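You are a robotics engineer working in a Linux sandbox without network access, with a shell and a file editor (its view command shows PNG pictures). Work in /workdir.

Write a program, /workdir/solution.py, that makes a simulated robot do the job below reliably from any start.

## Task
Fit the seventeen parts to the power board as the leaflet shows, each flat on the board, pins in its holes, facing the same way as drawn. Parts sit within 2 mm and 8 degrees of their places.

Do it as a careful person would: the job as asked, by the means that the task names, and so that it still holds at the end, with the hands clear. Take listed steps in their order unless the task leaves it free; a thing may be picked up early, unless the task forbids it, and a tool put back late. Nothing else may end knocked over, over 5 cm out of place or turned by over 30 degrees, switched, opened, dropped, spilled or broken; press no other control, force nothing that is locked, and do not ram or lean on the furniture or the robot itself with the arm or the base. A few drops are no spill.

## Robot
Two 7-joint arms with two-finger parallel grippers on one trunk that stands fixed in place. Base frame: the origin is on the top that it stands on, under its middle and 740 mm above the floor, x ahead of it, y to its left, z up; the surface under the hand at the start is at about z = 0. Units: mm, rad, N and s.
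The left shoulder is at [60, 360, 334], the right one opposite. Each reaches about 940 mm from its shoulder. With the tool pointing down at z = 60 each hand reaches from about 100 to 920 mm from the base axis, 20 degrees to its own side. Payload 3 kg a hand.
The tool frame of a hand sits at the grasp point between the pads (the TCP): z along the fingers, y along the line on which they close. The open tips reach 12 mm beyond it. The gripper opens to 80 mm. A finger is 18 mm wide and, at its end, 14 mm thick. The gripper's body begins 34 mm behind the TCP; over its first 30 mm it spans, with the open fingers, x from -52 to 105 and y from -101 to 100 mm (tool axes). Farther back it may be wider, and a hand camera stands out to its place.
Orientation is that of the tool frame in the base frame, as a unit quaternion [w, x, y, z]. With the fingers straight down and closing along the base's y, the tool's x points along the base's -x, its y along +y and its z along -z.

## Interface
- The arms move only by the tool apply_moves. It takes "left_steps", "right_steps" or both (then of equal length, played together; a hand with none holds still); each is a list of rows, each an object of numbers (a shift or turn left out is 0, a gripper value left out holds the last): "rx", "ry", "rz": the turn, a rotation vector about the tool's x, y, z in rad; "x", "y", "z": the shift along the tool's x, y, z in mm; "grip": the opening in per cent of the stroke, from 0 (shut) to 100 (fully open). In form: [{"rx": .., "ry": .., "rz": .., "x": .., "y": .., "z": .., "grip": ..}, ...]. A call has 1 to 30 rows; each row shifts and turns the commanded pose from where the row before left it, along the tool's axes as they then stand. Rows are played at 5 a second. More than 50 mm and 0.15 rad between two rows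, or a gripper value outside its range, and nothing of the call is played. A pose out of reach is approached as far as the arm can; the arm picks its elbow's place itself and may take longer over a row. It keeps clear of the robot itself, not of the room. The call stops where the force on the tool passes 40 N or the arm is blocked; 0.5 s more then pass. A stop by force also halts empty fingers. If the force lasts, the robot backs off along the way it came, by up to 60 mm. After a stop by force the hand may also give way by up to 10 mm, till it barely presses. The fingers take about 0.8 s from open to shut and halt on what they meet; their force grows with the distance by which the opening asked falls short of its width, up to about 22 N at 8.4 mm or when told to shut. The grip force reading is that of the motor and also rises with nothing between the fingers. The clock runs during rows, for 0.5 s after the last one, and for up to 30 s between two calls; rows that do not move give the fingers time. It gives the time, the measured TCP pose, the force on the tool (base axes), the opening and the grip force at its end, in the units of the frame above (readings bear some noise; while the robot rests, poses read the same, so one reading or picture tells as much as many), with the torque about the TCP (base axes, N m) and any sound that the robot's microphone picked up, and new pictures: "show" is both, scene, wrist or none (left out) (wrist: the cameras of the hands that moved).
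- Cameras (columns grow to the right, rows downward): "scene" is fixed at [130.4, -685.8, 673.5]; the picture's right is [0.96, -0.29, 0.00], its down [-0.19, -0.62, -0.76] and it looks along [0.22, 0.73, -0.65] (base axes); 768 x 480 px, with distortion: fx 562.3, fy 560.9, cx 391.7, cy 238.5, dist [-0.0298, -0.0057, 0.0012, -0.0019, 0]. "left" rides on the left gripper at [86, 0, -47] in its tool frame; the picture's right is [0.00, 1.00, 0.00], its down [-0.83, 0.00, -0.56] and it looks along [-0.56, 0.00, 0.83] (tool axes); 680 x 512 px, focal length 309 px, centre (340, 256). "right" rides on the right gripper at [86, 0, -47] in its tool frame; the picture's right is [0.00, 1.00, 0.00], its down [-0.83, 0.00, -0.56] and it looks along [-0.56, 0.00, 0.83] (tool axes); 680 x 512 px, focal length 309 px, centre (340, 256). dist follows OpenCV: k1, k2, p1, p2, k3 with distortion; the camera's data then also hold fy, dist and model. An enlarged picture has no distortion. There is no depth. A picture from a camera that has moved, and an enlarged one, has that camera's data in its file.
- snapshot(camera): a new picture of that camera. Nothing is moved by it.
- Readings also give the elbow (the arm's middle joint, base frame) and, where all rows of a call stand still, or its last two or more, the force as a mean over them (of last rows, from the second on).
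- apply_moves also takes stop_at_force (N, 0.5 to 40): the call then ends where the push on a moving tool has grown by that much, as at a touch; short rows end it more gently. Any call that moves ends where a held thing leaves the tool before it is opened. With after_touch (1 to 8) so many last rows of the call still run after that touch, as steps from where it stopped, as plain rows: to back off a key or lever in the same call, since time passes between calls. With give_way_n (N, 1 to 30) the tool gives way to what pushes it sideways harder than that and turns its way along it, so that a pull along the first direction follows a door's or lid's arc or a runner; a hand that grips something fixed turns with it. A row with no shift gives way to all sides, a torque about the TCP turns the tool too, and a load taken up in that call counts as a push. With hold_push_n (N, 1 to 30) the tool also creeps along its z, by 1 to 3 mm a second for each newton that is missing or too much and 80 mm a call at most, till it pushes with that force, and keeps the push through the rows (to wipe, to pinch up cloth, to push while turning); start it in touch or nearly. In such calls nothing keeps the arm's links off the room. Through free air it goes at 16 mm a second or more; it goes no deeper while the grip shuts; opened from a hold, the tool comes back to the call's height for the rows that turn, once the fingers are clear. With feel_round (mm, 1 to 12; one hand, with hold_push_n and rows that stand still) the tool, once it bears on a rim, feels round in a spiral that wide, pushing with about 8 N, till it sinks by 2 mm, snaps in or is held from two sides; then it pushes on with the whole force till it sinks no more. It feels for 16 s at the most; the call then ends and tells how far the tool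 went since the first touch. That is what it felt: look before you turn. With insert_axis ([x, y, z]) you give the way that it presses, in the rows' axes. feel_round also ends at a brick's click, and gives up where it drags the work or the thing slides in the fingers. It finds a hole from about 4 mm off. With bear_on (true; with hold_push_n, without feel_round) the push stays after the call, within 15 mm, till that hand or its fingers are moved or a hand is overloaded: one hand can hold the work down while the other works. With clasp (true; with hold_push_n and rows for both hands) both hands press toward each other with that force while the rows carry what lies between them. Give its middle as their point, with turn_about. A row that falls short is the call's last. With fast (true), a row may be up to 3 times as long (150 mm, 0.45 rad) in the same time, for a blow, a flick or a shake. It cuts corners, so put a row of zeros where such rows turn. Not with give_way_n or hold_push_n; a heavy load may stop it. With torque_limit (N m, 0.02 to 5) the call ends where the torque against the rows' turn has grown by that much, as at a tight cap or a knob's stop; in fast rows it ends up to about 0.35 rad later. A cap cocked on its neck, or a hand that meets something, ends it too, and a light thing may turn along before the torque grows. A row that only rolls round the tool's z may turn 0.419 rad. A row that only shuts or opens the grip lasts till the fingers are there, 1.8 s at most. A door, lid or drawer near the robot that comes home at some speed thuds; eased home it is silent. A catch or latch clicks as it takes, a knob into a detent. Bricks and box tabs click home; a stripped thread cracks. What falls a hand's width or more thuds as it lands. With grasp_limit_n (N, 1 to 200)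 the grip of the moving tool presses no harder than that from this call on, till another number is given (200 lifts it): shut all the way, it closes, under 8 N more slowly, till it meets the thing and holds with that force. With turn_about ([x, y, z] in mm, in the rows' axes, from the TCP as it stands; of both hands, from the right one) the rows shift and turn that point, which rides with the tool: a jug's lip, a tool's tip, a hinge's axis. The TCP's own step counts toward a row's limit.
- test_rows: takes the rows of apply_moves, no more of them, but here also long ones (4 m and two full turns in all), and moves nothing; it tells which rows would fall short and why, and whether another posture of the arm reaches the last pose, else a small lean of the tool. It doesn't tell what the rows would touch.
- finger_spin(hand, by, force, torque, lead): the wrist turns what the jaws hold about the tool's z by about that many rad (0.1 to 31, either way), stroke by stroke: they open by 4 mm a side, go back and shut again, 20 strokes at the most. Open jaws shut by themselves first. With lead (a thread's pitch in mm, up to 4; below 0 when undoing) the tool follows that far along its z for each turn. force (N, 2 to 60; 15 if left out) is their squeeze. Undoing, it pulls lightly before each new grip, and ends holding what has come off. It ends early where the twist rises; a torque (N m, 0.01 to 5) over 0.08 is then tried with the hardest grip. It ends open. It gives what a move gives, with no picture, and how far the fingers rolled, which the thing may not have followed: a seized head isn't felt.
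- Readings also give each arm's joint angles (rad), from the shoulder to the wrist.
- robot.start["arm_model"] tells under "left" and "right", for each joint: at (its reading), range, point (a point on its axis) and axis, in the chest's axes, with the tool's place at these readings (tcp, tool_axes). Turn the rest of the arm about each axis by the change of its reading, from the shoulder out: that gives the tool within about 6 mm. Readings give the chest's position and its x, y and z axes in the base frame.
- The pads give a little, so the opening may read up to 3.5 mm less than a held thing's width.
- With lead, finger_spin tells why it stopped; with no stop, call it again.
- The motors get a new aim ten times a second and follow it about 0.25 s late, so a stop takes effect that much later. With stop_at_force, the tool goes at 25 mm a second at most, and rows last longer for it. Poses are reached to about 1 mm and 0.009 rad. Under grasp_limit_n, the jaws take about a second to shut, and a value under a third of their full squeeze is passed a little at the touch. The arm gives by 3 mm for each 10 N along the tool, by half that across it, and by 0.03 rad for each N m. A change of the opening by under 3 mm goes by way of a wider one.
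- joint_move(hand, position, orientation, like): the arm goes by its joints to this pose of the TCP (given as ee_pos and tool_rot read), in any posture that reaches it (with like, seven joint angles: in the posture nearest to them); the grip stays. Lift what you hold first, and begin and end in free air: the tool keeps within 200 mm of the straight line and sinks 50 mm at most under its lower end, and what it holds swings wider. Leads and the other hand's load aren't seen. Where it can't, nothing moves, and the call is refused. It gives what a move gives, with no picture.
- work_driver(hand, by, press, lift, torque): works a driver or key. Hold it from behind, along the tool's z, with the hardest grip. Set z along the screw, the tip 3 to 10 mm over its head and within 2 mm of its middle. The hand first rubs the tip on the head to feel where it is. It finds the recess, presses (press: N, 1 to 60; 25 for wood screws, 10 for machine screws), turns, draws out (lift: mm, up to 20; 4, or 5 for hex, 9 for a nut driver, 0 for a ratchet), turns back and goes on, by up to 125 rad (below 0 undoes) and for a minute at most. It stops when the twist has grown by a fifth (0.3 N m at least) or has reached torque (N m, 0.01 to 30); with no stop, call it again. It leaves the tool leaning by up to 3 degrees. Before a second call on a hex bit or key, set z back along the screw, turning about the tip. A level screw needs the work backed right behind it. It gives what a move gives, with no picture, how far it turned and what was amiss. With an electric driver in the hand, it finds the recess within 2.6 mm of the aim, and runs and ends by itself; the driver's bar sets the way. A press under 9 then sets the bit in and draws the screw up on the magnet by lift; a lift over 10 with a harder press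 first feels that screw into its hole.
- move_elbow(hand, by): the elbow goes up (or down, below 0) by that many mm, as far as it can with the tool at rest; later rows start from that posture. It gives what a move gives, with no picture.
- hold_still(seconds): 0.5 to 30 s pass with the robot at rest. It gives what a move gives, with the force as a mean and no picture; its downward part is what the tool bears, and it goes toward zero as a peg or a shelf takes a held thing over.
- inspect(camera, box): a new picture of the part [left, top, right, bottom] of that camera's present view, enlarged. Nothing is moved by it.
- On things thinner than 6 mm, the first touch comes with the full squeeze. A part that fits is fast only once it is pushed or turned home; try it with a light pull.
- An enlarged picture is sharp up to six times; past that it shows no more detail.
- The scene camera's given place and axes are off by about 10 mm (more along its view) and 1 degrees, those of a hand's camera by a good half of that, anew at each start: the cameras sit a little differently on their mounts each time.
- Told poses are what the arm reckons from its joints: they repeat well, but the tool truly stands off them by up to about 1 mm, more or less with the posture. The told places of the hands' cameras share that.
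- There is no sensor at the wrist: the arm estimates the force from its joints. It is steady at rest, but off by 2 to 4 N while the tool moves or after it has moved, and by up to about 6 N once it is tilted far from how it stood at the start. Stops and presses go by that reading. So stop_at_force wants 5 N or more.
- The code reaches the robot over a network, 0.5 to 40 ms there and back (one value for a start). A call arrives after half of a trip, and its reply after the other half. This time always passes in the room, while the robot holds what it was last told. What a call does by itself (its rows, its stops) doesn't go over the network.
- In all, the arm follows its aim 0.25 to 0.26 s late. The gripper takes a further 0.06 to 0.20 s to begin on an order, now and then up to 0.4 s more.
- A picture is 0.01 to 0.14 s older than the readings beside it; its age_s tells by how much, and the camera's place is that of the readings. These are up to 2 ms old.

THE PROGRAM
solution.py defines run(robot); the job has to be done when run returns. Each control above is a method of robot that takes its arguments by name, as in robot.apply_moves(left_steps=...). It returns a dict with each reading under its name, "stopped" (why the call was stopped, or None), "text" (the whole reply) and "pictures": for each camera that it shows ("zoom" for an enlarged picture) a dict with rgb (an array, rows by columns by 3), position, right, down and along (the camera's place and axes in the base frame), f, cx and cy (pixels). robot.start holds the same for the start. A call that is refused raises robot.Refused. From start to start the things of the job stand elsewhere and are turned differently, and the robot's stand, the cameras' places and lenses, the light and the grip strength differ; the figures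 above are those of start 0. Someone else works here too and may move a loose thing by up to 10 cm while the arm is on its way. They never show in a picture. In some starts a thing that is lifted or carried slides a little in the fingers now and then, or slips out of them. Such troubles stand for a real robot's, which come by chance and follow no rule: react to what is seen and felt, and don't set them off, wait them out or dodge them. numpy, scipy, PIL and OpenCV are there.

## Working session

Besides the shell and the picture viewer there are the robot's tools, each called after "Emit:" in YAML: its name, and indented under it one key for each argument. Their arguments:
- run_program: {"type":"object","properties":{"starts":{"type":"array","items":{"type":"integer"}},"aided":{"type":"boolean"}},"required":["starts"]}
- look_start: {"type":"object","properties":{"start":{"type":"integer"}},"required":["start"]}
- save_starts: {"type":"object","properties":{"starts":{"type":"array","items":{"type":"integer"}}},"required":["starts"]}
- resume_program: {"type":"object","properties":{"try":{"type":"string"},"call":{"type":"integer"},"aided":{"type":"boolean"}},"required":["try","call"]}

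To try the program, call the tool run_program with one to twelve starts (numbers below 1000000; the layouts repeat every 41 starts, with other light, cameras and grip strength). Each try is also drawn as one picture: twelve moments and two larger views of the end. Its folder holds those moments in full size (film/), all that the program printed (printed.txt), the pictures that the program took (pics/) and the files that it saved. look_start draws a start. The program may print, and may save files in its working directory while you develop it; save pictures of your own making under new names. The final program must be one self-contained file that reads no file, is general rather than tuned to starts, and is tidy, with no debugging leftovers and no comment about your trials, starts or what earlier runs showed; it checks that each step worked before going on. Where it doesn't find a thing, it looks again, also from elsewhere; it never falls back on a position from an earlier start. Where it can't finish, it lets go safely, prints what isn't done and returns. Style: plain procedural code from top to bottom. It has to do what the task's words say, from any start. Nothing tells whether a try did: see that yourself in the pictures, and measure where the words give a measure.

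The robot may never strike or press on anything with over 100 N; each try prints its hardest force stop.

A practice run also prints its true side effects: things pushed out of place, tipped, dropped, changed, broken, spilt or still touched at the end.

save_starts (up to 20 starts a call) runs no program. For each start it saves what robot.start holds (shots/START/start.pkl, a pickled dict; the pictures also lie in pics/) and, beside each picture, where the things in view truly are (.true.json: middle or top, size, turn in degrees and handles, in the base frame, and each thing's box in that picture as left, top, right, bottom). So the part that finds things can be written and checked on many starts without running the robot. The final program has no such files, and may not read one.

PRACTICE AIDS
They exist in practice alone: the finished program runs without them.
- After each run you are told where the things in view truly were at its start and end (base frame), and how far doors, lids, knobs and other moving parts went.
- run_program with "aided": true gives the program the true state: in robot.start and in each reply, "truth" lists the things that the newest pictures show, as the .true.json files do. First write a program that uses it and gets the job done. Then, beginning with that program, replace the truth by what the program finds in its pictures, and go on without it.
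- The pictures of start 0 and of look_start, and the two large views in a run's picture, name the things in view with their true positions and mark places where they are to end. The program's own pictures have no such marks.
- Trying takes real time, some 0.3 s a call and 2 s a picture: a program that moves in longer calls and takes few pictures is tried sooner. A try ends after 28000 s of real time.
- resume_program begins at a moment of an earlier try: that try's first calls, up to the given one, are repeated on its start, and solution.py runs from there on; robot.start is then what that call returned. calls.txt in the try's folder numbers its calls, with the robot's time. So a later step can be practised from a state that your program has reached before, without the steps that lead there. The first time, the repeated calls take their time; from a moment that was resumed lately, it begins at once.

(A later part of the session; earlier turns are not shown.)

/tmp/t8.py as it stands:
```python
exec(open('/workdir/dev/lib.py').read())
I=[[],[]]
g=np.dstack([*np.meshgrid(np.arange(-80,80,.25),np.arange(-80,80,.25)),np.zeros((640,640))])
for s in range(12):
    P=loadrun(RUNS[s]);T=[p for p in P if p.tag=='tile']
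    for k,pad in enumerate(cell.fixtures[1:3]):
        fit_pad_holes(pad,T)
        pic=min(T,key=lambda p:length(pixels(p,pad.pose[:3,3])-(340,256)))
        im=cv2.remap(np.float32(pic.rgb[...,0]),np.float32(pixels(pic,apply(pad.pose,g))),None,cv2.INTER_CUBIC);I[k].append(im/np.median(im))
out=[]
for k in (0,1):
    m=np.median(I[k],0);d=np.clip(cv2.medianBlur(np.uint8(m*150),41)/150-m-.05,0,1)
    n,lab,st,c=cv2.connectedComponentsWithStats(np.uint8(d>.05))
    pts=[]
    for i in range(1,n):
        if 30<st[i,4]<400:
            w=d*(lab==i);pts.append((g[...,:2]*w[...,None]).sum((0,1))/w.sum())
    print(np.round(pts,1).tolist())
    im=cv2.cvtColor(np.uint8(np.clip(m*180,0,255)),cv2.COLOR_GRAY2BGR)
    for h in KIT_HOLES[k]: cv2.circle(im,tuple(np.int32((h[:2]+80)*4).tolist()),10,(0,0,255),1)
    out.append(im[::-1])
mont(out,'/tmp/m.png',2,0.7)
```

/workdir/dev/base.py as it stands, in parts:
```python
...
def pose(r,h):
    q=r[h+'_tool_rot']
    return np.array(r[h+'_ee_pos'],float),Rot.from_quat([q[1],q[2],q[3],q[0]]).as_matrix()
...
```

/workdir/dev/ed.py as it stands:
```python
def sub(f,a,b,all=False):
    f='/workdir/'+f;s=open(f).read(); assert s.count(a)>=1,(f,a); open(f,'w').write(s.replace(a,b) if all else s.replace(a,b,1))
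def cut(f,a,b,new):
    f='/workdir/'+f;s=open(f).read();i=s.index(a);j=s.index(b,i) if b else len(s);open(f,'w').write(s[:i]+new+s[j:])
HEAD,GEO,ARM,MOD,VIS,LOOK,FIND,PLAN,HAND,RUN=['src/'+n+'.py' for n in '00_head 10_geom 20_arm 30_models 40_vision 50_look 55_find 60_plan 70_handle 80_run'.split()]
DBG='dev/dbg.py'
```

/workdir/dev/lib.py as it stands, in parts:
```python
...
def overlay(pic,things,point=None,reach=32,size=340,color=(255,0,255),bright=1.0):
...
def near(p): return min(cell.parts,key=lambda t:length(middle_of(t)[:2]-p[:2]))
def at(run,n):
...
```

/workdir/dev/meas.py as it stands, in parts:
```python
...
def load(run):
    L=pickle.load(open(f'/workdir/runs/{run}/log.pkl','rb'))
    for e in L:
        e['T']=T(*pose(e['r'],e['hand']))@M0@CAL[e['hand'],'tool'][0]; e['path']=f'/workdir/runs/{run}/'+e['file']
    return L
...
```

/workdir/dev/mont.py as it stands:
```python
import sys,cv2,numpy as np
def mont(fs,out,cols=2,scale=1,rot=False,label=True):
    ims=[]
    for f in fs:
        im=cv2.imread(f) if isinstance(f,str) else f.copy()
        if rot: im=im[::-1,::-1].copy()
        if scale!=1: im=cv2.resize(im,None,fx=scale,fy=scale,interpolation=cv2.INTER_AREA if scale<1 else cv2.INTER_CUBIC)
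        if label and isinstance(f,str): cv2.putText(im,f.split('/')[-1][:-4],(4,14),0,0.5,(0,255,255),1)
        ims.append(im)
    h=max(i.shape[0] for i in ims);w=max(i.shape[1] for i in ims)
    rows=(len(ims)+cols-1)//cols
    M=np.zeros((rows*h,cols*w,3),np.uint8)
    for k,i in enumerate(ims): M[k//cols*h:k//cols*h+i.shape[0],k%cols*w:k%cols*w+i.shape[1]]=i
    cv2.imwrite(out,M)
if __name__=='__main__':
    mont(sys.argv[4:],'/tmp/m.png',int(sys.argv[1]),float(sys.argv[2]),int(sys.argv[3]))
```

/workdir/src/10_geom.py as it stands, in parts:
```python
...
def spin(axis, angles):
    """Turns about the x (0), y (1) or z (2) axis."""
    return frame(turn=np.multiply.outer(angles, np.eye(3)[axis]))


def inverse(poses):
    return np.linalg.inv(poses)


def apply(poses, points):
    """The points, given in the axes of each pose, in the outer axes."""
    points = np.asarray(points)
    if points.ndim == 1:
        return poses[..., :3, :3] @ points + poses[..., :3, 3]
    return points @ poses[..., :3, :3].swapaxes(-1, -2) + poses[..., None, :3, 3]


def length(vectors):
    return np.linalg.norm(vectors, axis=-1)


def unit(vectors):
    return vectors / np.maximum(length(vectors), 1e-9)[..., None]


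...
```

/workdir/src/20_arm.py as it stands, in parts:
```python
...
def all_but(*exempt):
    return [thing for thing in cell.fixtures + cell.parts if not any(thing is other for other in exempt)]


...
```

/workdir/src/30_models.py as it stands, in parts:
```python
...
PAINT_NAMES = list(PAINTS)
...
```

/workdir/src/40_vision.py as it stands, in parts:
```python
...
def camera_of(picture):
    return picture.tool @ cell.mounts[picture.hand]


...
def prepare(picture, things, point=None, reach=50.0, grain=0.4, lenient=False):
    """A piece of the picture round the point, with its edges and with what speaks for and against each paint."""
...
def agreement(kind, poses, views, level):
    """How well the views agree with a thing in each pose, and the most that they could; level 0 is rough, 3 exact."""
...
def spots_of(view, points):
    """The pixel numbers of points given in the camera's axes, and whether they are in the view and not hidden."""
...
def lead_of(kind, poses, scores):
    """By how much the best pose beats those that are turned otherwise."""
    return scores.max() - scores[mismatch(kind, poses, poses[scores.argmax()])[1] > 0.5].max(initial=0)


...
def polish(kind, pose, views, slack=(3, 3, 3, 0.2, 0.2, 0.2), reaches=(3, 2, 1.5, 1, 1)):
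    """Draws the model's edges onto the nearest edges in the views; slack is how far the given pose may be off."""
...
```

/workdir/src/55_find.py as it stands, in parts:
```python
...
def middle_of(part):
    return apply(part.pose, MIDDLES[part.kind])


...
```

```bash
cd /workdir; cat dev/see.py; cat src/40_vision.py
```

```text
# see.py run t0 t1 [tagregex] : montage of the pictures between two clocks
exec(open('/workdir/dev/lib.py').read())
import re
run=sys.argv[1];a,b=float(sys.argv[2]),float(sys.argv[3]);pat=sys.argv[4] if len(sys.argv)>4 else '.'
L=[e for e in pickle.load(open(f'/workdir/runs/{run}/log.pkl','rb')) if a<=e['clock']<=b and re.search(pat,e['tag'])][:int(sys.argv[5]) if len(sys.argv)>5 else 6]
ims=[]
for e in L:
    im=cv2.imread(f'/workdir/runs/{run}/'+e['file'])[::-1,::-1];im=np.clip(im*(120/max(np.median(im),30)),0,255).astype(np.uint8)
    ims.append(label(cv2.resize(im,(425,320),interpolation=cv2.INTER_AREA),f"{e['file']} {e['tag']} {e['clock']:.0f}"))
while len(ims)%3: ims.append(ims[0]*0)
cv2.imwrite(sys.argv[6] if len(sys.argv)>6 else '/tmp/m.png',np.vstack([np.hstack(ims[i:i+3]) for i in range(0,len(ims),3)]))
# ---------------------------------------------------------------- pictures

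def camera_of(picture):
    return picture.tool @ cell.mounts[picture.hand]


def pixels(picture, points):
    """Where the points show in the picture."""
    local = apply(inverse(camera_of(picture)), points)
    return local[..., :2] / np.maximum(local[..., 2:], 1.0) * picture.focal + picture.centre


def rays(picture, places):
    """The directions, in the base frame, in which the picture's pixels look; each is 1 deep."""
    flat = (np.asarray(places, float) - picture.centre) / picture.focal
    return np.concatenate([flat, np.ones_like(flat[..., :1])], -1) @ camera_of(picture)[:3, :3].T


def on_level(picture, places, height):
    """The points at that height that the pixels show."""
    eye, directions = camera_of(picture)[:3, 3], rays(picture, places)
    return eye + directions * (height - eye[2]) / np.minimum(directions[..., 2:], -1e-3)


def take_picture(hand, point=None, span=0.0):
    """A picture from the hand's camera: its whole view, or enlarged so that it is span high round the point."""
    picture = SimpleNamespace(hand=hand, tool=tool(hand), opening=width_of(hand), focal=309.0, centre=(340, 256))
    if point is None:
        shot = cell.robot.snapshot(camera=hand)["pictures"][hand]
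    else:
        depth = apply(inverse(camera_of(picture)), point)[2]
        half = np.array([340, 256]) * np.clip(picture.focal * span / depth / 512, 1 / 6, 0.99)
        middle = np.clip(pixels(picture, point), half, (680, 512) - half)
        shot = cell.robot.inspect(camera=hand, box=np.r_[middle - half, middle + half].tolist())["pictures"]["zoom"]
    picture.rgb, picture.focal, picture.centre = shot["rgb"], shot["f"], np.array([shot["cx"], shot["cy"]]) - 0.5
    return picture


def backdrop(view, things):
    """For each pixel, the paint and the distance of the nearest known thing: table, fixture, part or robot."""
    rows, columns = view.rgb.shape[:2]
    places = np.stack(np.meshgrid(np.arange(columns), np.arange(rows)), -1)
    eye, directions = camera_of(view)[:3, 3], unit(rays(view, places)).astype(np.float32)
    distance = eye[2] / np.maximum(-directions[..., 2], 1e-3)
    paints = np.full((rows, columns), PAINT_NAMES.index("table"))
    solids = [(paint, thing.pose, corners) for thing in things for paint, corners in SOLIDS[thing.kind]
              if thing.kind not in PINS]
    boxes = [(thing.pose @ pose, half, 0.7) for thing in things if thing.kind in PINS
             for pose, half, _ in BOUNDS[thing.kind]]
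    boxes += [(view.tool @ pose, half, margin + 0.5) for pose, half, margin in finger_boxes(view.opening)]
    boxes += [(pose, half, 0.85 * margin) for pose, half, margin in furniture()[2:] if margin < 100]
    solids += [("any", pose, grid(*zip(-half - margin, half + margin))) for pose, half, margin in boxes]
    for paint, pose, corners in solids:
        corners = apply(pose, corners)
        spots = pixels(view, corners)
        (left, top), (right, bottom) = np.clip([spots.min(0), spots.max(0) + 2], 0, (columns, rows)).astype(int)
        if left < right and top < bottom:
            window = np.s_[top:bottom, left:right]
            planes = np.unique(ConvexHull(corners - eye).equations.round(4), axis=0).astype(np.float32)
            rates = np.moveaxis(directions[window] @ planes[:, :3].T, 2, 0) + 1e-9
            reach = -planes[:, 3, None, None] / rates
            enter = np.where(rates < 0, reach, 0).max(0)
            hit = (enter > 0) & (enter < np.where(rates > 0, reach, np.inf).min(0)) & (enter < distance[window])
            distance[window][hit], paints[window][hit] = enter[hit], PAINT_NAMES.index(paint)
    return paints, distance


def paint_misses(colours, shade):
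    """How far each pixel's colour is from each paint; from 1 on, it is not that paint, even in that deep a shade."""
    hue, saturation, brightness = cv2.split(cv2.cvtColor(colours, cv2.COLOR_RGB2HSV))
    level = np.log(brightness + 0.02)
    misses = []
    for own_hue, stray, pale, deep, dark, light in PAINTS.values():
        miss = np.maximum(float(np.log(dark * shade + 1e-3)) - level, level - float(np.log(light))) / 0.25
        miss = np.maximum(miss, np.maximum(pale - saturation, saturation - deep) / 0.12)
        misses.append(np.maximum(miss, (np.abs(np.abs(np.abs(hue - own_hue) - 180) - 180) - stray) / 10))
    return np.maximum(np.array(misses, np.float32), 0)


def slopes(colours, blur):
    """The colours' slopes along the columns and the rows, in units of the picture's grain."""
    smooth = np.log(cv2.GaussianBlur(colours, (0, 0), blur) + 0.3)
    across, down = cv2.Scharr(smooth, -1, 1, 0, scale=1 / 32), cv2.Scharr(smooth, -1, 0, 1, scale=1 / 32)
    grain = 1.5 * np.median(np.sqrt((across ** 2 + down ** 2).sum(2))[::3, ::3]) + 0.004
    return across / grain, down / grain


def edge_field(colours):
    """The thin edges of a picture: their strength times the cosine and the sine of twice their angle."""
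    across, down = slopes(colours, 0.7)
    field = np.dstack([(down ** 2 - across ** 2).sum(2), -2 * (across * down).sum(2)])
    strength, angle = np.sqrt(length(field)), np.arctan2(-field[..., 1], -field[..., 0]) / 2
    thin = cv2.Canny(*[np.int16(100 * strength * wave(angle)) for wave in (np.cos, np.sin)], 80, 160, L2gradient=True)
    return (unit(field) * ((thin > 0) * strength ** 2 / (strength ** 2 + 2.0))[..., None]).astype(np.float32)


def prepare(picture, things, point=None, reach=50.0, grain=0.4, lenient=False):
    """A piece of the picture round the point, with its edges and with what speaks for and against each paint."""
    view = SimpleNamespace(**vars(picture))
    if point is not None:
        scale = picture.focal / apply(inverse(camera_of(picture)), point)[2]
        limits = np.array(picture.rgb.shape[1::-1])
        low = np.clip(pixels(picture, point) - reach * scale, 0, limits - 24).astype(int)
        high = np.clip(pixels(picture, point) + reach * scale, low + 24, limits).astype(int)
        zoom = min(1 / (scale * grain), 1.0)
        view.rgb = cv2.resize(picture.rgb[low[1]:high[1], low[0]:high[0]].astype(np.float32), None, fx=zoom, fy=zoom,
                              interpolation=cv2.INTER_AREA)
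        view.focal, view.centre = picture.focal * zoom, (picture.centre - low + 0.5) * zoom - 0.5
    view.paints, view.distance = backdrop(view, things)
    colours = (view.rgb / cell.tints[picture.hand]).astype(np.float32)
    expected = np.array([GROUND_BRIGHTNESS.get(name, 0) for name in PAINTS])[view.paints]
    if (expected > 0).mean() > 0.05:
        colours /= np.float32(np.quantile(colours.max(2)[expected > 0] / expected[expected > 0], 0.55) + 1e-3)
    misses = paint_misses(cv2.GaussianBlur(colours, (0, 0), 0.7), 0.4 if lenient else 1.0)
    matches = np.maximum(1 - misses, 0)
    bare = np.take_along_axis(matches, view.paints[None], 0)
    evidence = matches * (1 - bare) - (1 - matches) * np.clip(misses / 3, bare, 1)
    view.evidence = np.minimum(evidence, PAINT_WORTH[:, None, None])
    borders = cv2.morphologyEx(view.paints.astype(np.uint8), cv2.MORPH_GRADIENT, np.ones((5, 5)))
    busy = (borders > 0) | ~np.isin(view.paints, [PAINT_NAMES.index(name) for name in ("table", "foam")])
    field = edge_field(colours) * np.where(busy, 0.9 if lenient else 0.5, 1).astype(np.float32)[..., None]
    blurred = [cv2.GaussianBlur(field, (0, 0), blur) * blur * 2.6 for blur in (4.0, 2.0, 1.0)]
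    view.fields = [field / np.maximum(length(field), 1)[..., None] for field in blurred]
    view.colours = colours
    return view


# ---------------------------------------------------------------- matching models to pictures

def agreement(kind, poses, views, level):
    """How well the views agree with a thing in each pose, and the most that they could; level 0 is rough, 3 exact."""
    model, middle = cell.models[kind], MIDDLES[kind]
    scores, ideal = np.zeros(len(poses)), np.zeros(len(poses))
    for view in views:
        local = inverse(camera_of(view)) @ poses
        eyes = -np.einsum("nij,ni->nj", local[:, :3, :3], local[:, :3, 3])
        if level == 3:
            drawn = np.array([sketch(model, eye, 500) for eye in eyes])
        else:
            used, which = np.unique(((eyes - middle) @ DIRECTIONS.T).argmax(1), return_inverse=True)
            for index in set(used) - set(model.sketches):
                model.sketches[index] = sketch(model, middle + 400 * model.spacing * DIRECTIONS[index], 120)
            drawn = np.array([model.sketches[index][:, ::3 - level] for index in used])[which]
        turn, shift = local[:, :3, :3].astype(np.float32), local[:, :3, 3:].astype(np.float32)
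        edges, along, faces = turn @ drawn[:, :3] + shift, turn @ drawn[:, 3:6], turn @ drawn[:, 6:9] + shift
        (edge_spots, edge_seen), (face_spots, face_seen) = spots_of(view, edges), spots_of(view, faces)
        right, down = (along[:, :2] * edges[:, 2:] - edges[:, :2] * along[:, 2:]).swapaxes(0, 1)
        field = view.fields[min(level, 2)].reshape(-1, 2).take(edge_spots, 0)
        lined = (field[..., 0] * (right ** 2 - down ** 2) + field[..., 1] * 2 * right * down) / (right ** 2 + down ** 2 + 1e-9)
        paints = drawn[:, 9].astype(np.int32)
        painted = view.evidence.take(paints * view.paints.size + face_spots)
        edge_weight, face_weight = drawn[:, 10, 0], drawn[:, 11, 0] * 0.15 / model.spacing
        scores += edge_weight * ((lined - 0.25) * edge_seen).mean(1) + face_weight * (painted * face_seen).mean(1)
        shown = 0.3 + 0.7 * np.maximum(edge_seen.mean(1), face_seen.mean(1))
        ideal += shown * (0.75 * edge_weight + face_weight * PAINT_WORTH[paints].mean(1))
    return scores / len(views), ideal / len(views)


def spots_of(view, points):
    """The pixel numbers of points given in the camera's axes, and whether they are in the view and not hidden."""
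    rows, columns = view.paints.shape
    scale = np.float32(view.focal) / np.maximum(points[:, 2], 1)
    column = (points[:, 0] * scale + np.float32(view.centre[0] + 0.5)).astype(np.int32)
    row = (points[:, 1] * scale + np.float32(view.centre[1] + 0.5)).astype(np.int32)
    inside = (column > 0) & (column < columns) & (row > 0) & (row < rows)
    spots = (row * columns + column) * inside
    return spots, inside & ((points ** 2).sum(1) < (view.distance.take(spots) + 5) ** 2)


def map_ground():
    """Notes the least and the greatest height of the ground near each mm: for bodies, and for pins, which sink in."""
    heights = np.zeros((2400, 1000), np.uint8)
    tops = [apply(plate.pose @ pose, half * [(1, 1, 1), (1, -1, 1), (-1, -1, 1), (-1, 1, 1)])
            for plate in cell.fixtures[:3] for pose, half, _ in BOUNDS[plate.kind]]
    for corners in sorted(tops, key=lambda corners: corners[:, 2].mean()):
        cv2.fillConvexPoly(heights, np.int32(np.round(corners[:, :2] + (200, 1200))), round(corners[:, 2].mean()))
    pierced = heights * (heights != FOAM_TOP)
    for board in cell.fixtures[:1]:
        columns, rows = np.int32(np.round(apply(board.pose, board.holes)[:, :2] + (200, 1200))).T
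        pierced[rows, columns] = 0
    cell.ground = np.array([[cv2.erode(layer, np.ones((size, size))), cv2.dilate(heights, np.ones((5, 5)))]
                            for layer, size in ((heights, 5), (pierced, 15))])


def ground_at(points, layer=0):
    columns, rows = np.moveaxis(np.clip(points[..., :2] + (200.5, 1200.5), 0, (999, 2399)).astype(int), -1, 0)
    return cell.ground[layer].reshape(2, -1).take(rows * 1000 + columns, 1)


def lowered(kind, poses):
    """The poses moved up or down until the part touches what is under it."""
    if kind not in PINS:
        return poses
    body, pins = apply(poses, cell.models[kind].body), apply(poses, cell.models[kind].tips)
    rises = np.maximum((ground_at(body) - body[..., 2]).max(-1), (ground_at(pins, 1) - pins[..., 2]).max(-1))
    poses = poses.copy()
    poses[:, 2, 3] += np.clip(0, *rises)
    return poses


def nudged(kind, poses, changes):
    """The poses shifted and turned about the thing's middle, along the base's axes."""
    result = frame(turn=changes[..., 3:]) @ poses
    result[..., :3, 3] += apply(poses, MIDDLES[kind]) + changes[..., :3] - apply(result, MIDDLES[kind])
    return result


def levelled(kind, pose):
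    """The pose turned onto the side of the part that it is nearest to lying on."""
    up = pose[:3, np.abs(pose[2, :3]).argmax()]
    axis = np.cross(up * np.sign(up[2]), (0, 0, 1))
    return nudged(kind, pose, np.r_[0, 0, 0, unit(axis) * np.arcsin(length(axis))])


def mismatch(kind, poses, pose):
    """The distance of the middles and the angle between poses, where a half turn that changes nothing doesn't count."""
    first, second = poses @ frame(MIDDLES[kind]), pose @ frame(MIDDLES[kind])
    distance, angle = apart(first, second)
    if kind == "buzzer":
        angle = np.arccos(np.clip(first[..., :3, 2] @ second[:3, 2], -1, 1))
    elif kind not in POLAR_KINDS:
        angle = np.minimum(angle, apart(first, second @ spin(2, np.pi))[1])
    return distance, angle


def quality_of(kind, pose, views):
    return np.divide(*agreement(kind, pose[None], views, 3))[0]


def lead_of(kind, poses, scores):
    """By how much the best pose beats those that are turned otherwise."""
    return scores.max() - scores[mismatch(kind, poses, poses[scores.argmax()])[1] > 0.5].max(initial=0)


def best_of(kind, poses, views):
    return poses[agreement(kind, poses, views, 3)[0].argmax()]


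def best_few(kind, poses, scores, count, distance, angle):
    """The best poses that differ from each other by the distance or the angle."""
    poses, kept = poses[np.argsort(-scores)[:1500]], []
    while len(poses) and len(kept) < count:
        kept.append(poses[0])
        distances, angles = mismatch(kind, poses, poses[0])
        poses = poses[(distances > distance) | (angles > angle)]
    return np.array(kept)


def climb(kind, poses, views, level, spread, rounds, resting=True):
    """Improves each pose by trying ever smaller random changes."""
    for index in range(rounds):
        changes = cell.random.normal(size=(len(poses), 24, 6)) * spread * 0.8 ** index
        changes *= cell.random.random(changes.shape) < 0.6
        changes[:, 0] = 0
        tried = nudged(kind, poses[:, None], changes).reshape(-1, 4, 4)
        tried = lowered(kind, tried) if resting else tried
        scores = agreement(kind, tried, views, level)[0].reshape(len(poses), -1)
        poses = tried.reshape(len(poses), -1, 4, 4)[np.arange(len(poses)), scores.argmax(1)]
    return poses, scores.max(1)


def search(kind, seeds, views, spread, resting=True):
    """The few poses near the seeds that agree best with the views."""
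    seeds = lowered(kind, seeds) if resting else seeds
    poses = best_few(kind, seeds, agreement(kind, seeds, views, 0)[0], 24, 2.5 * spread[0], 0.45)
    poses = best_few(kind, *climb(kind, poses, views, 0, spread, 4, resting), 10, spread[0], 0.25)
    poses = best_few(kind, *climb(kind, poses, views, 1, spread * 0.5, 5, resting), 4, spread[0], 0.25)
    return best_few(kind, *climb(kind, poses, views, 2, spread * 0.25, 4, False), 3, spread[0], 0.25)


def polish(kind, pose, views, slack=(3, 3, 3, 0.2, 0.2, 0.2), reaches=(3, 2, 1.5, 1, 1)):
    """Draws the model's edges onto the nearest edges in the views; slack is how far the given pose may be off."""
    model, total, steps = cell.models[kind], np.zeros(6), np.arange(-7, 7.1, 0.5)
    outlines = [outline(model, apply(inverse(pose), camera_of(view)[:3, 3])) for view in views]
    for reach in reaches:
        normal = np.diag(1 / np.square(slack))
        pull = -normal @ total
        for view, edges in zip(views, outlines):
            if not hasattr(view, "slopes"):
                view.slopes = slopes(view.colours, 0.7)
            points = apply(pose, edges[:, :3])
            spots = pixels(view, points)
            across = unit(pixels(view, apply(pose, edges[:, :3] + 0.1 * edges[:, 3:])) - spots) @ [(0, 1), (-1, 0)]
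            line = (spots[:, None] + steps[:, None] * across[:, None]).astype(np.float32)
            right, down = (cv2.remap(slope, line, None, cv2.INTER_CUBIC) for slope in view.slopes)
            cosine, sine = across.T[:, :, None, None]
            strength = np.maximum(length(right * cosine + down * sine) - length(down * cosine - right * sine), 0)
            before, here, after = strength[:, :-2], strength[:, 1:-1], strength[:, 2:]
            worth = (here > before) * (here >= after) * here ** 2 / (here ** 2 + 6) * np.exp(-(steps[1:-1] / reach) ** 2 / 2)
            at = np.arange(len(points)), worth.argmax(1)
            offsets = steps[1:-1][at[1]] + 0.25 * (after - before)[at] / np.maximum((2 * here - before - after)[at], 1e-6)
            weights = worth[at] * spots_of(view, apply(inverse(camera_of(view)), points).T[None])[1][0] * 0.5
            moves = np.stack([((pixels(view, points + 0.1 * axis) - spots) * across).sum(1) * 10 for axis in np.eye(3)], 1)
            rates = np.c_[moves, np.cross(points - apply(pose, MIDDLES[kind]), moves)]
            normal += rates.T @ (rates * weights[:, None])
            pull += rates.T @ (np.clip(offsets, -8, 8) * weights)
        change = np.linalg.solve(normal, pull)
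        pose, total = nudged(kind, pose, change), total + change
    return pose


def quarter_turns(kind):
    """The ways to turn a part onto another of its sides."""
    turns = frame(turn=Rotation.create_group("O").as_rotvec())
    return np.concatenate([turns @ roll for roll in spin(2, np.radians((0, 30, 60) if kind in ROUND_KINDS else (0,)))])


def view_merits(kind, pose, views):
    """Each view's agreement with the pose, and the most that it could be, where each view may be off by about a mm."""
    shifted = [polish(kind, pose, [view], (0.1, 0.1, 0.1, 1e-3, 1e-3, 1e-3), (3, 2, 1)) for view in views]
    return [np.mean(agreement(kind, np.array([pose, own]), [view], 3), 1) for own, view in zip(shifted, views)]


def fit_part(kind, views, point, reach=10.0, guess=None):
    """The part of that kind near the point as the views show it, with its score and its lead over other poses."""
    middle, turns = frame(MIDDLES[kind]), quarter_turns(kind)
    spread = np.array([2.5, 2.5, 2.5, 0.2, 0.2, 0.2])
    rests = (spin(2, np.radians((0, 22, 45, 68)))[:, None] @ turns).reshape(-1, 4, 4) @ inverse(middle)
    steps = np.linspace(-reach, reach, int(reach / 2.5) + 1)
    seeds = (frame(point + grid(steps, steps, [0]))[:, None] @ rests).reshape(-1, 4, 4)
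    poses = [polish(kind, pose, views) for pose in [*search(kind, seeds, views, spread), guess] if pose is not None]
    best = best_of(kind, np.array(poses), views)
    alike = np.abs(np.abs(turns[:, :3, :3]) @ SIZES[kind] - SIZES[kind]).max(1) < 5.5
    alike = np.abs(turns[:, 2, 2]) > 0.9 if kind in ROUND_KINDS else alike
    flips, scores = climb(kind, best @ middle @ turns[alike] @ inverse(middle), views, 2, spread * 0.3, 3, False)
    others = [*best_few(kind, flips, scores, 4, 3, 0.4), *lowered(kind, levelled(kind, best)[None])]
    poses = np.array(poses + [polish(kind, pose, views) for pose in others])
    merits = np.array([view_merits(kind, pose, views) for pose in poses])
    scores, ideal = merits.mean(1).T
    hovers = np.abs(lowered(kind, poses) - poses)[:, 2, 3]
    scores -= np.clip(hovers - 2, 0, 5) * 0.05 * ideal
    index = scores.argmax()
    pose, lead = poses[index], lead_of(kind, poses, scores)
    if kind == "can capacitor":
        rolls = pose @ spin(2, np.radians(np.arange(0, 360, 10)))
        rolled = agreement(kind, rolls, views, 3)[0]
        pose, lead = polish(kind, rolls[rolled.argmax()], views), min(lead, lead_of(kind, rolls, rolled))
    shares = sorted(np.divide(*merits[index].T))
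    quality = np.mean(shares + shares[1:2]) if len(views) > 2 else np.mean(shares + shares[:1]) * (len(views) / 2) ** 2
    if hovers[index] < 4:
        pose = polish(kind, lowered(kind, pose[None])[0], views, (1, 1, 0.06, 0.05, 0.05, 0.05), (3, 2, 1.5, 1))
    return SimpleNamespace(kind=kind, pose=pose, score=scores[index], quality=quality, lead=lead, doubt=0.5, place=None,
                           checked=False, laid=False)
```

```bash
cd /workdir; python3 dev/see.py 022_start1 1378 1435 'examine|pick_up|measure' 12
```

```text
(no output)
```

View /tmp/m.png

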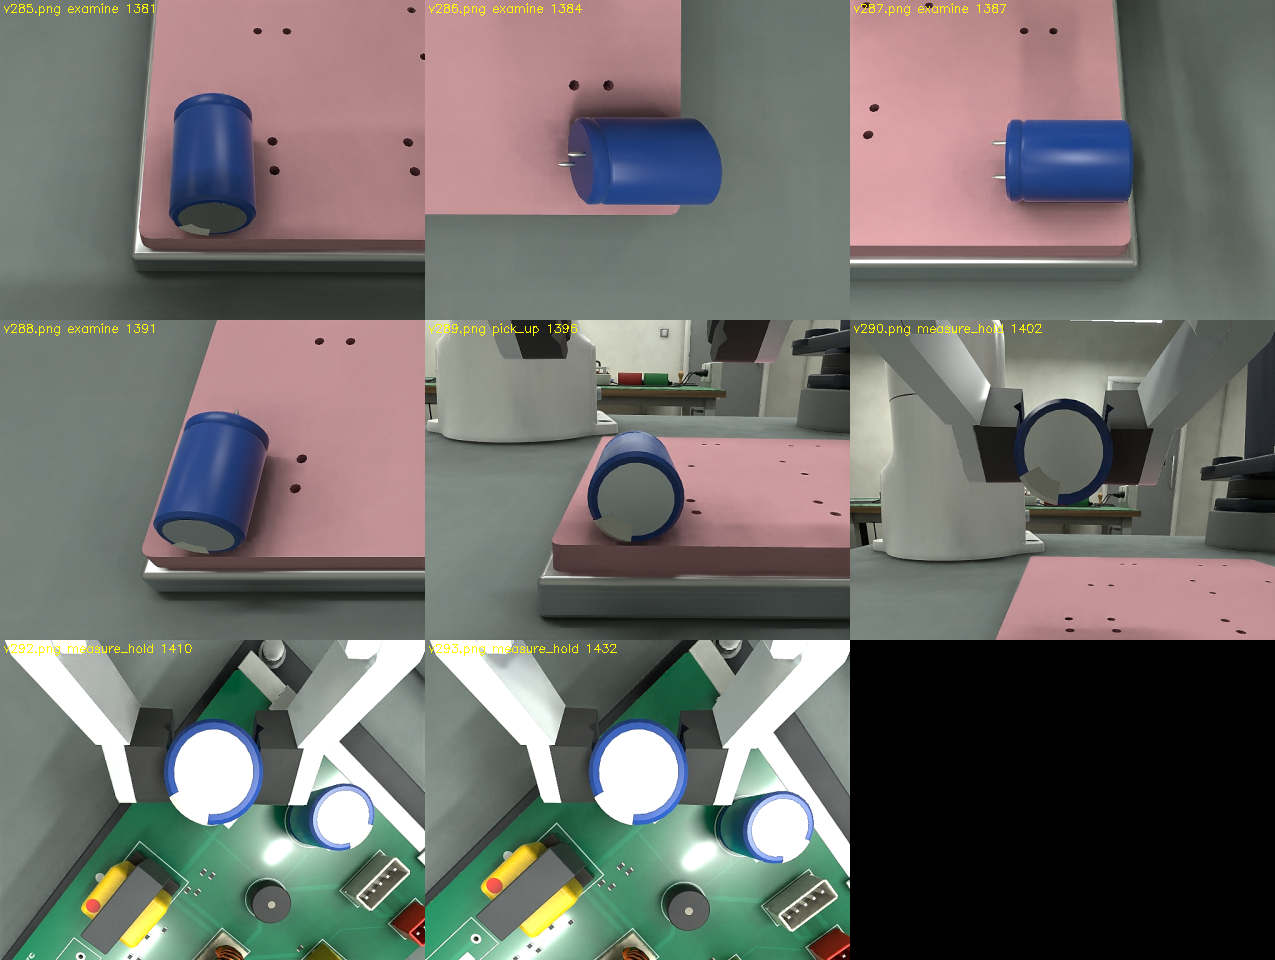

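```bash
cd /workdir; cat src/30_models.py; cat dev/t8.py dev/c8.py
```

```text
# ---------------------------------------------------------------- what the things look like

def holes_for(places):
    return np.array([(x + dx, y + dy, 0.0) for kind, x, y in places for dx, dy in PINS[kind]]).reshape(-1, 3)


def block(paint, xs, ys, zs):
    """A box-shaped solid; a single number stands for a width about the middle."""
    return paint, grid(*[(-span / 2, span / 2) if np.isscalar(span) else span for span in (xs, ys, zs)])


def drum(paint, rings, centre=(0, 0), angles=np.arange(0, 360, 15)):
    """An upright round solid through rings given as radius and height."""
    return paint, np.array([(centre[0] + radius * np.cos(angle), centre[1] + radius * np.sin(angle), height)
                            for radius, height in rings for angle in np.radians(angles)])


def ring_piece(paint, first, last, half_depth, half_width):
    """The piece of the choke's upright ring between two angles from its top."""
    section = drum(paint, [(1, 0)], angles=np.arange(0, 360, 30))[1] * (half_depth, half_width, 0) + (7.6, 0, 0)
    ends = frame((0, 0, 14.25)) @ spin(1, np.radians([first - 90, last - 90]))
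    return paint, apply(ends, section).reshape(-1, 3)


def cushion(paint, width, depth, zs, rim):
    """A box-shaped solid with its edges taken off."""
    inner = (width - 2 * rim, depth - 2 * rim, (zs[0] + rim, zs[1] - rim))
    spans = [(width, *inner[1:]), (inner[0], depth, inner[2]), (*inner[:2], zs)]
    return paint, np.vstack([block(paint, *span)[1] for span in spans])


LEAFLET_LEAN = spin(1, 31 * DEGREE)
LEAFLET_DRAWINGS = [(90, 190, 202, 247), (-22, 67, 197, 250), (-202, -122, 205, 242), (70, 157, 97, 137),
                    (-42, 67, 105, 157), (-155, -75, 100, 137), (70, 157, 8, 32), (-45, 45, 32, 70), (-186, -85, 18, 79)]
SOLIDS = {
    "buzzer": [drum("black", [(8.5, 0), (8.5, 11.9)]), drum("any", [(1.6, 10), (1.6, 11.95)])],
    "white socket": [block("ivory", 22, 9.8, (0, 12.8)), block("dim ivory", 20.2, 8, (11, 12.85))],
    "red socket": [block("red", 14, 9.8, (0, 12.8)), block("dim red", 12.2, 8, (11, 12.85))],
    "terminal block": [block("green", 22.8, 12.9, (0, 17))]
    + [block("black", (x - 2.3, x + 2.3), (-6.5, -4), (2.9, 9.4)) for x in (-7.5, 0, 7.5)]
    + [drum("metal", [(2.7, 15), (2.7, 17.05)], (x, 0), np.arange(0, 360, 30)) for x in (-7.5, 0, 7.5)],
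    "relay": [block("black", 15.5, 28.7, (0, 16.8)), block("white", 15.2, (9.6, 14.1), (15, 16.85)),
              block("print", 13, (-11, 7), (15, 16.85))],
    "choke": [block("cream", 22, 15.8, (0, 2.7))]
    + [ring_piece("enamel", first, first + 32, 2.8, 2.8) for first in (-32, 0, 148, 180)]
    + [ring_piece("copper", side + first, side + first + 31, 4.0, 6.5)
       for side in (0, 180) for first in (31, 60, 89, 118)],
    "film capacitor": [block("yellow", 11.3, 25.8, (0, 20.9))],
    "transformer": [block("black", 30.9, 23.7, (0, 6.6)), block("black", 34.7, 11.9, (6.6, 31.4)),
                    cushion("yellow", 22.3, 25.4, (9, 28.3), 1.2), drum("dot", [(2.3, 25), (2.3, 28.4)], (-6, 10.2))],
    "can capacitor": [drum("blue", [(10.2, 0), (11, 1.1), (11, 30.6), (10, 32)]),
                      drum("metal", [(8.7, 30), (8.7, 32.05)]),
                      drum("white", [(11.08, 4.9), (11.08, 30.7), (10.1, 32.1), (6.4, 4.9), (6.4, 32.1)],
                           angles=np.linspace(-119, -61, 5))],
    "heat sink": [block("metal", 34, 2.8, (0, 37.8)), block("black", 10, (-5.5, 0), (6, 15))]
    + [block("metal", (x - 0.65, x + 0.65), 13.7, (0, 37.8)) for x in (-16.9, -12.75, -8.6, 8.6, 12.75, 16.9)],
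    "board": [block("black", 284, 160, (-24, -12)), block("board", 236, 144, (-12, 0))],
    "pad": [block("metal", 166, 159, (-18, -8)), block("foam", 160, 153, (-13, 0))],
    "leaflet": [(paint, apply(LEAFLET_LEAN, corners)) for paint, corners in [block("paper", (0, 1), 424, (3, 305))]
                + [block("drawing", (-0.2, 0.5), span[:2], span[2:]) for span in LEAFLET_DRAWINGS]],
}
TELLING_PAINTS = {"pin": 2.5, "dot": 3.0, "white": 2.0}
ROUND_KINDS = ("buzzer", "can capacitor")
POLAR_KINDS = ("terminal block", "relay", "transformer", "can capacitor", "heat sink")
SIZES = {kind: np.ptp(np.vstack([corners for _, corners in SOLIDS[kind]]), axis=0) for kind in SOLIDS}
MIDDLES = {kind: np.array([0, 0, SIZES[kind][2] / 2 * (kind in PINS)]) for kind in SOLIDS}

# Boxes that the hands keep out of, in each thing's own axes.
BOUNDS = {kind: [(frame(MIDDLES[kind]), SIZES[kind] / 2, 0.0)] for kind in PINS}
BOUNDS["board"] = [box((-142, 142), (-80, 80), (-24, -12)), box((-126, 126), (-72, 72), (-12, 0))] + [
    box((x - 3, x + 3), (y - 3, y + 3), (-12, -5), margin=2.5) for x, y in grid((-133, 133), (-66, 66))] + [
    box((side * 108, side * 126), (-72, 72), (0, 2)) for side in (1, -1)]
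BOUNDS["pad"] = [box((-83, 83), (-79.5, 79.5), (-18, -8)), box((-80, 80), (-76.5, 76.5), (-18, 0))]
BOUNDS["leaflet"] = [box((0, 3), (-212, 212), (0, 305), LEAFLET_LEAN), box((0, 190), (-212, 212), (0, 2))]

# For each paint: the hue and how far it strays (degrees), then the ranges of saturation and of brightness.
PAINTS = {
    "any": (0, 180, 0.0, 1.0, 0.0, 99.0), "pin": (0, 180, 0.0, 1.0, 0.0, 99.0),
    "table": (0, 180, 0.0, 0.07, 0.62, 1.2), "foam": (352, 12, 0.2, 0.48, 0.6, 2.5),
    "board": (152, 12, 0.3, 1.0, 0.5, 1.6), "paper": (0, 180, 0.0, 0.25, 0.8, 3.0),
    "drawing": (140, 25, 0.22, 1.0, 0.15, 2.0), "metal": (0, 180, 0.0, 0.25, 0.1, 9.0),
    "black": (0, 180, 0.0, 0.3, 0.0, 0.85), "print": (0, 180, 0.0, 0.25, 0.0, 9.0),
    "white": (0, 180, 0.0, 0.2, 1.15, 9.0), "ivory": (42, 36, 0.11, 0.22, 0.8, 9.0),
    "cream": (35, 22, 0.14, 0.35, 0.45, 9.0), "red": (3, 10, 0.55, 1.0, 0.5, 9.0),
    "dot": (3, 10, 0.55, 1.0, 0.5, 9.0), "green": (116, 20, 0.34, 1.0, 0.4, 9.0),
    "yellow": (44, 8, 0.48, 1.0, 0.5, 9.0), "blue": (224, 14, 0.36, 1.0, 0.3, 9.0),
    "dim ivory": (42, 60, 0.06, 0.35, 0.2, 9.0), "dim red": (3, 12, 0.5, 1.0, 0.05, 1.4),
    "copper": (22, 13, 0.4, 1.0, 0.12, 9.0), "enamel": (132, 25, 0.28, 1.0, 0.12, 9.0),
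}
PAINT_NAMES = list(PAINTS)
PAINT_WORTH = np.float32([{"any": 0, "pin": 0, "metal": 0.15, "print": 0.5}.get(name, 1) for name in PAINTS])
GROUND_BRIGHTNESS = {"table": 1.0, "foam": 1.75, "board": 0.95}


def sphere_points(count):
    """Directions spread evenly over the sphere."""
    height, angle = (np.arange(count) + 0.5) * 2 / count - 1, np.arange(count) * np.pi * (3 - 5 ** 0.5)
    return np.c_[np.sqrt(1 - height ** 2) * np.cos(angle), np.sqrt(1 - height ** 2) * np.sin(angle), height]


DIRECTIONS = sphere_points(400)


def build_model(kind):
    """Points spread over the faces and along the edges of a thing's solids, and the planes that bound them."""
    pins = [drum("pin", [(0.55, 1), (0.55, -3.3), (0.1, -PIN_LENGTH)], pin, np.arange(0, 360, 45))
            for pin in PINS.get(kind, [])]
    spacing = 0.6 if kind in PINS else 4.0
    planes, faces, edges = [], [], []
    for paint, corners in SOLIDS[kind] + pins:
        hull, weight = ConvexHull(corners), TELLING_PAINTS.get(paint, 1)
        planes.append(np.unique(hull.equations.round(5), axis=0))
        triangles, normals = corners[hull.simplices], hull.equations[:, :3]
        sides = triangles[:, 1:] - triangles[:, :1]
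        areas = np.cumsum(length(np.cross(sides[:, 0], sides[:, 1])) / 2)
        chosen = np.searchsorted(areas, np.arange(spacing ** 2, areas[-1], 3 * spacing ** 2 / weight))
        shares = np.outer(np.arange(len(chosen)), (0.7548777, 0.5698403)) % 1
        shares = np.where(shares.sum(1, keepdims=True) > 1, 1 - shares, shares)
        points = triangles[chosen, 0] + np.einsum("ni,nij->nj", shares, sides[chosen])
        faces.append(np.c_[points, normals[chosen], np.full(len(chosen), PAINT_NAMES.index(paint))])
        for (one, corner), two in np.ndenumerate(hull.neighbors):
            bend = normals[one] @ normals[two]
            if one < two and bend < 0.9999 and paint not in ("drawing", "print"):
                start, end = np.delete(triangles[one], corner, 0)
                count = round(length(end - start) * weight / spacing)
                edges += [np.r_[start + (end - start) * (index + 0.5) / count, unit(end - start), normals[one],
                                normals[two], bend < 0.6] for index in range(count)]
    body = np.vstack([corners for _, corners in SOLIDS[kind]])
    edges = np.array(edges)
    body = np.vstack([body[ConvexHull(body).vertices], edges[edges[:, 2] >= 0][::len(edges) // 70 + 1, :3]])
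    return SimpleNamespace(planes=np.vstack(planes), starts=np.cumsum([0] + [len(own) for own in planes[:-1]]),
                           faces=np.vstack(faces), edges=edges, body=body, spacing=spacing, sketches={},
                           tips=np.reshape([(*pin, -PIN_LENGTH) for pin in PINS.get(kind, [])], (-1, 3)))


def in_sight(model, points, eye):
    """Which of the points no solid of the model hides from the eye."""
    rates = unit(eye - points) @ model.planes[:, :3].T + 1e-9
    reach = -(points @ model.planes[:, :3].T + model.planes[:, 3] + 0.02) / rates
    enter = np.maximum.reduceat(np.where(rates < 0, reach, 0), model.starts, 1)
    leave = np.minimum.reduceat(np.where(rates > 0, reach, np.inf), model.starts, 1)
    return (np.maximum(enter, 0) >= leave).all(1)


def outline(model, eye):
    """The edge points that show from the eye, each with its direction."""
    toward = eye - model.edges[:, :3]
    one, two = (model.edges[:, 6:9] * toward).sum(1) > 0, (model.edges[:, 9:12] * toward).sum(1) > 0
    edges = model.edges[(one != two) | (one & (model.edges[:, 12] > 0)), :6]
    return edges[in_sight(model, edges[:, :3], eye)]


def sketch(model, eye, count):
    """So many points on the edges and on the faces that show from the eye, with their whole length and area."""
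    edges = outline(model, eye)
    faces = model.faces[((eye - model.faces[:, :3]) * model.faces[:, 3:6]).sum(1) > 0]
    faces = faces[in_sight(model, faces[:, :3], eye)]
    lengths = np.cumsum(length(np.cross(edges[:, 3:6], unit(eye - edges[:, :3])))) * model.spacing
    # A face that is seen at a glancing angle mirrors what is behind it, so its paint counts for little.
    areas = np.cumsum(np.maximum((faces[:, 3:6] * unit(eye - faces[:, :3])).sum(1) - 0.25, 0)) * 4.5 * model.spacing ** 2
    shares = (np.arange(count) + 0.5) / count
    edges, faces = edges[np.searchsorted(lengths, shares * lengths[-1])], faces[np.searchsorted(areas, shares * areas[-1])]
    return np.c_[edges, faces[:, :3], faces[:, 6], np.tile((lengths[-1], areas[-1]), (count, 1))].astype(np.float32).T


# t8.py kindregex out runs... : refit all examine sequences
exec(open('/workdir/dev/lib.py').read())
import re
res={}
for run in sorted(sum([[os.path.basename(r) for r in glob.glob(f'/workdir/runs/{g}*')] for g in sys.argv[3:]],[])):
    if not os.path.exists(f'/workdir/runs/{run}/log.pkl'): continue
    L=pickle.load(open(f'/workdir/runs/{run}/log.pkl','rb'));groups={}
    for i,e in enumerate(L):
        if e['tag']=='examine': groups.setdefault(tuple(np.round(e['point'],3)),[]).append(i)
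    for p,ns in groups.items():
        p=np.array(p);at(run,ns[0]);part=near(p)
        if not re.search(sys.argv[1],part.kind) or len(ns)<2: continue
        pics=[at(run,n) for n in ns[:4]];part=near(p);cell.random=np.random.default_rng(0)
        views=[prepare(q,all_but(part),p,42,lenient=ground_at(p)[1]>20) for q in pics]
        t=fit_part(part.kind,views,p,8,part.pose);res[run,ns[0]]=(t.kind,t.pose,t.quality,t.lead,len(views))
pickle.dump(res,open(sys.argv[2],'wb'));print(len(res))
exec(open('/workdir/dev/lib.py').read())
A,B=[pickle.load(open(f,'rb')) for f in sys.argv[1:3]]
for kind in PINS:
    K=[k for k in A if k in B and A[k][0]==kind and max(A[k][2],B[k][2])>.2]
    if not K: continue
    print(kind,len(K),'q',*[np.quantile([X[k][2] for k in K],[.1,.5]) for X in(A,B)],'lead',*[np.quantile([X[k][3] for k in K],[.1,.5]).round() for X in(A,B)])
    for k in K:
        d,a=mismatch(kind,A[k][1],B[k][1])
        if d>1.5 or a>.2: print('  ',k,*[f"[{desc(SimpleNamespace(kind=kind,pose=X[k][1]))[9:]} q{X[k][2]:.2f} l{X[k][3]:.0f}]" for X in(A,B)])
```

```bash
cd /workdir; python3 dev/t8.py can /tmp/A.pkl 022 017 018 019 020 021 014_start1 014_start3 014_start5 014_start7 014_start9 & cp -r src /tmp/src_bak4; sleep 3; cat > /tmp/e.py <<'E'
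exec(open('/workdir/dev/ed.py').read())
sub(VIS,'''def fit_part(''','''def rolled_can(pose, views):
    """A can's pose rolled so that its stripe lies where blue is lacking round its side and top rim, and its lead."""
    rolls, lack = spin(2, np.radians(np.arange(0, 360, 3))), 0
    for view in views:
        own = polish("can capacitor", pose, [view], (0.3, 0.3, 0.3, 1e-3, 1e-3, 1e-3), (3, 2, 1))
        local = inverse(camera_of(view)) @ own @ rolls
        for radius, height, normal in [(11, height, (0, -1, 0)) for height in (8, 17, 26)] + [(9.8, 32, (0, -1, 3))]:
            points = apply(local, (0, -radius, height))
            (spots,), (seen,) = spots_of(view, points.T[None])
            facing = np.maximum(-(unit(points) * (local[:, :3, :3] @ normal)).sum(1) - 0.2 * length(normal), 0)
            lack -= view.evidence[PAINT_NAMES.index("blue")].take(spots) * seen * facing
    scores = agreement("can capacitor", pose @ rolls[::2], views, 3)[0].repeat(2)
    scores += sum(np.roll(lack, shift) for shift in range(-9, 10)) / len(views) ** 0.5
    return pose @ rolls[scores.argmax()], lead_of("can capacitor", pose @ rolls, scores)


def fit_part(''')
cut(VIS,'''        rolls = pose @ spin(2, np.radians(np.arange(0, 360, 10)))''','''    shares = sorted''','''        pose, own_lead = rolled_can(pose, views)
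        lead = min(own_lead, scores[index] - scores[poses[:, :3, 2] @ pose[:3, 2] < 0.9].max(initial=0))
''')
E
python3 /tmp/e.py; grep -n -A6 'if kind == "can capacitor"' src/40_vision.py;  python3 dev/t8.py can /tmp/B.pkl 022 017 018 019 020 021 014_start1 014_start3 014_start5 014_start7 014_start9; wait; python3 dev/c8.py /tmp/A.pkl /tmp/B.pkl; cat dev/v8.py
```

```text
350:    if kind == "can capacitor":
351-        pose, own_lead = rolled_can(pose, views)
352-        lead = min(own_lead, scores[index] - scores[poses[:, :3, 2] @ pose[:3, 2] < 0.9].max(initial=0))
353-    shares = sorted(np.divide(*merits[index].T))
354-    quality = np.mean(shares + shares[1:2]) if len(views) > 2 else np.mean(shares + shares[:1]) * (len(views) / 2) ** 2
355-    if hovers[index] < 4:
356-        pose = polish(kind, lowered(kind, pose[None])[0], views, (1, 1, 0.06, 0.05, 0.05, 0.05), (3, 2, 1.5, 1))
41
41
can capacitor 40 q [0.69 0.78] [0.69 0.78] lead [ 1. 27.] [ 6. 36.]
   ('022_start1', 285) [[ 321.5 -252.1   29. ] yaw 89.3 tilt 89.8 q0.70 l0] [[ 321.5 -251.8   28.9] yaw 89.0 tilt 89.8 q0.70 l5]
# v8.py A.pkl B.pkl run:n ... : overlays
exec(open('/workdir/dev/lib.py').read())
A,B=[pickle.load(open(f,'rb')) for f in sys.argv[1:3]];rows=[]
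for a in sys.argv[3:]:
    run,n=a.split(':');n=int(n);k=(run,n);pics=[at(run,n+i) for i in range(A[k][4])];p=pics[0].e['point'];part=near(p)
    views=[prepare(q,all_but(part),p,42,lenient=ground_at(p)[1]>20) for q in pics]
    T=[SimpleNamespace(kind=X[k][0],pose=X[k][1]) for X in(A,B)]
    print(a,agreement(T[0].kind,np.array([t.pose for t in T]),views,3))
    rows.append(np.hstack([overlay(q,[t],middle_of(T[0]),SIZES[t.kind].max()*.6+5,280,(255,255,0),bright=1.3) for t in T for q in pics[:2]]))
cv2.imwrite('/tmp/m.png',np.vstack(rows))
```

```bash
cd /workdir; cat > /tmp/v.py <<'E'
exec(open('/workdir/dev/lib.py').read())
B=pickle.load(open('/tmp/B.pkl','rb'));rows=[]
K=sorted([k for k in B if B[k][2]>.2],key=lambda k:B[k][3]);print([(k,round(B[k][3]),B[k][4]) for k in K[:12]])
for k in [('022_start1',285)]+K[:3]:
    run,n=k;pics=[at(run,n+i) for i in range(B[k][4])];t=SimpleNamespace(kind=B[k][0],pose=B[k][1])
    p=pics[0].e['point'];part=near(p);views=[prepare(q,all_but(part),p,42) for q in pics];print(rolled_can(t.pose,views)[1])
    ims=[overlay(q,[t],middle_of(t),24,280,(255,255,0),bright=1.3) for q in pics]
    rows.append(np.hstack(ims+[ims[0]*0]*(4-len(ims))))
cv2.imwrite('/tmp/m.png',np.vstack(rows))
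E
python3 /tmp/v.py
```

```text
[(('022_start4', 286), 3, 4), (('022_start4', 301), 3, 4), (('022_start1', 257), 4, 4), (('022_start1', 285), 5, 4), (('022_start4', 308), 7, 4), (('022_start3', 257), 8, 4), (('022_start1', 278), 12, 4), (('022_start1', 319), 12, 2), (('014_start1', 31), 13, 4), (('022_start1', 34), 14, 2), (('022_start6', 227), 20, 2), (('014_start7', 196), 25, 2)]
9.343878696579338
4.13733050107146
2.961072943902451
4.780764761791261
```

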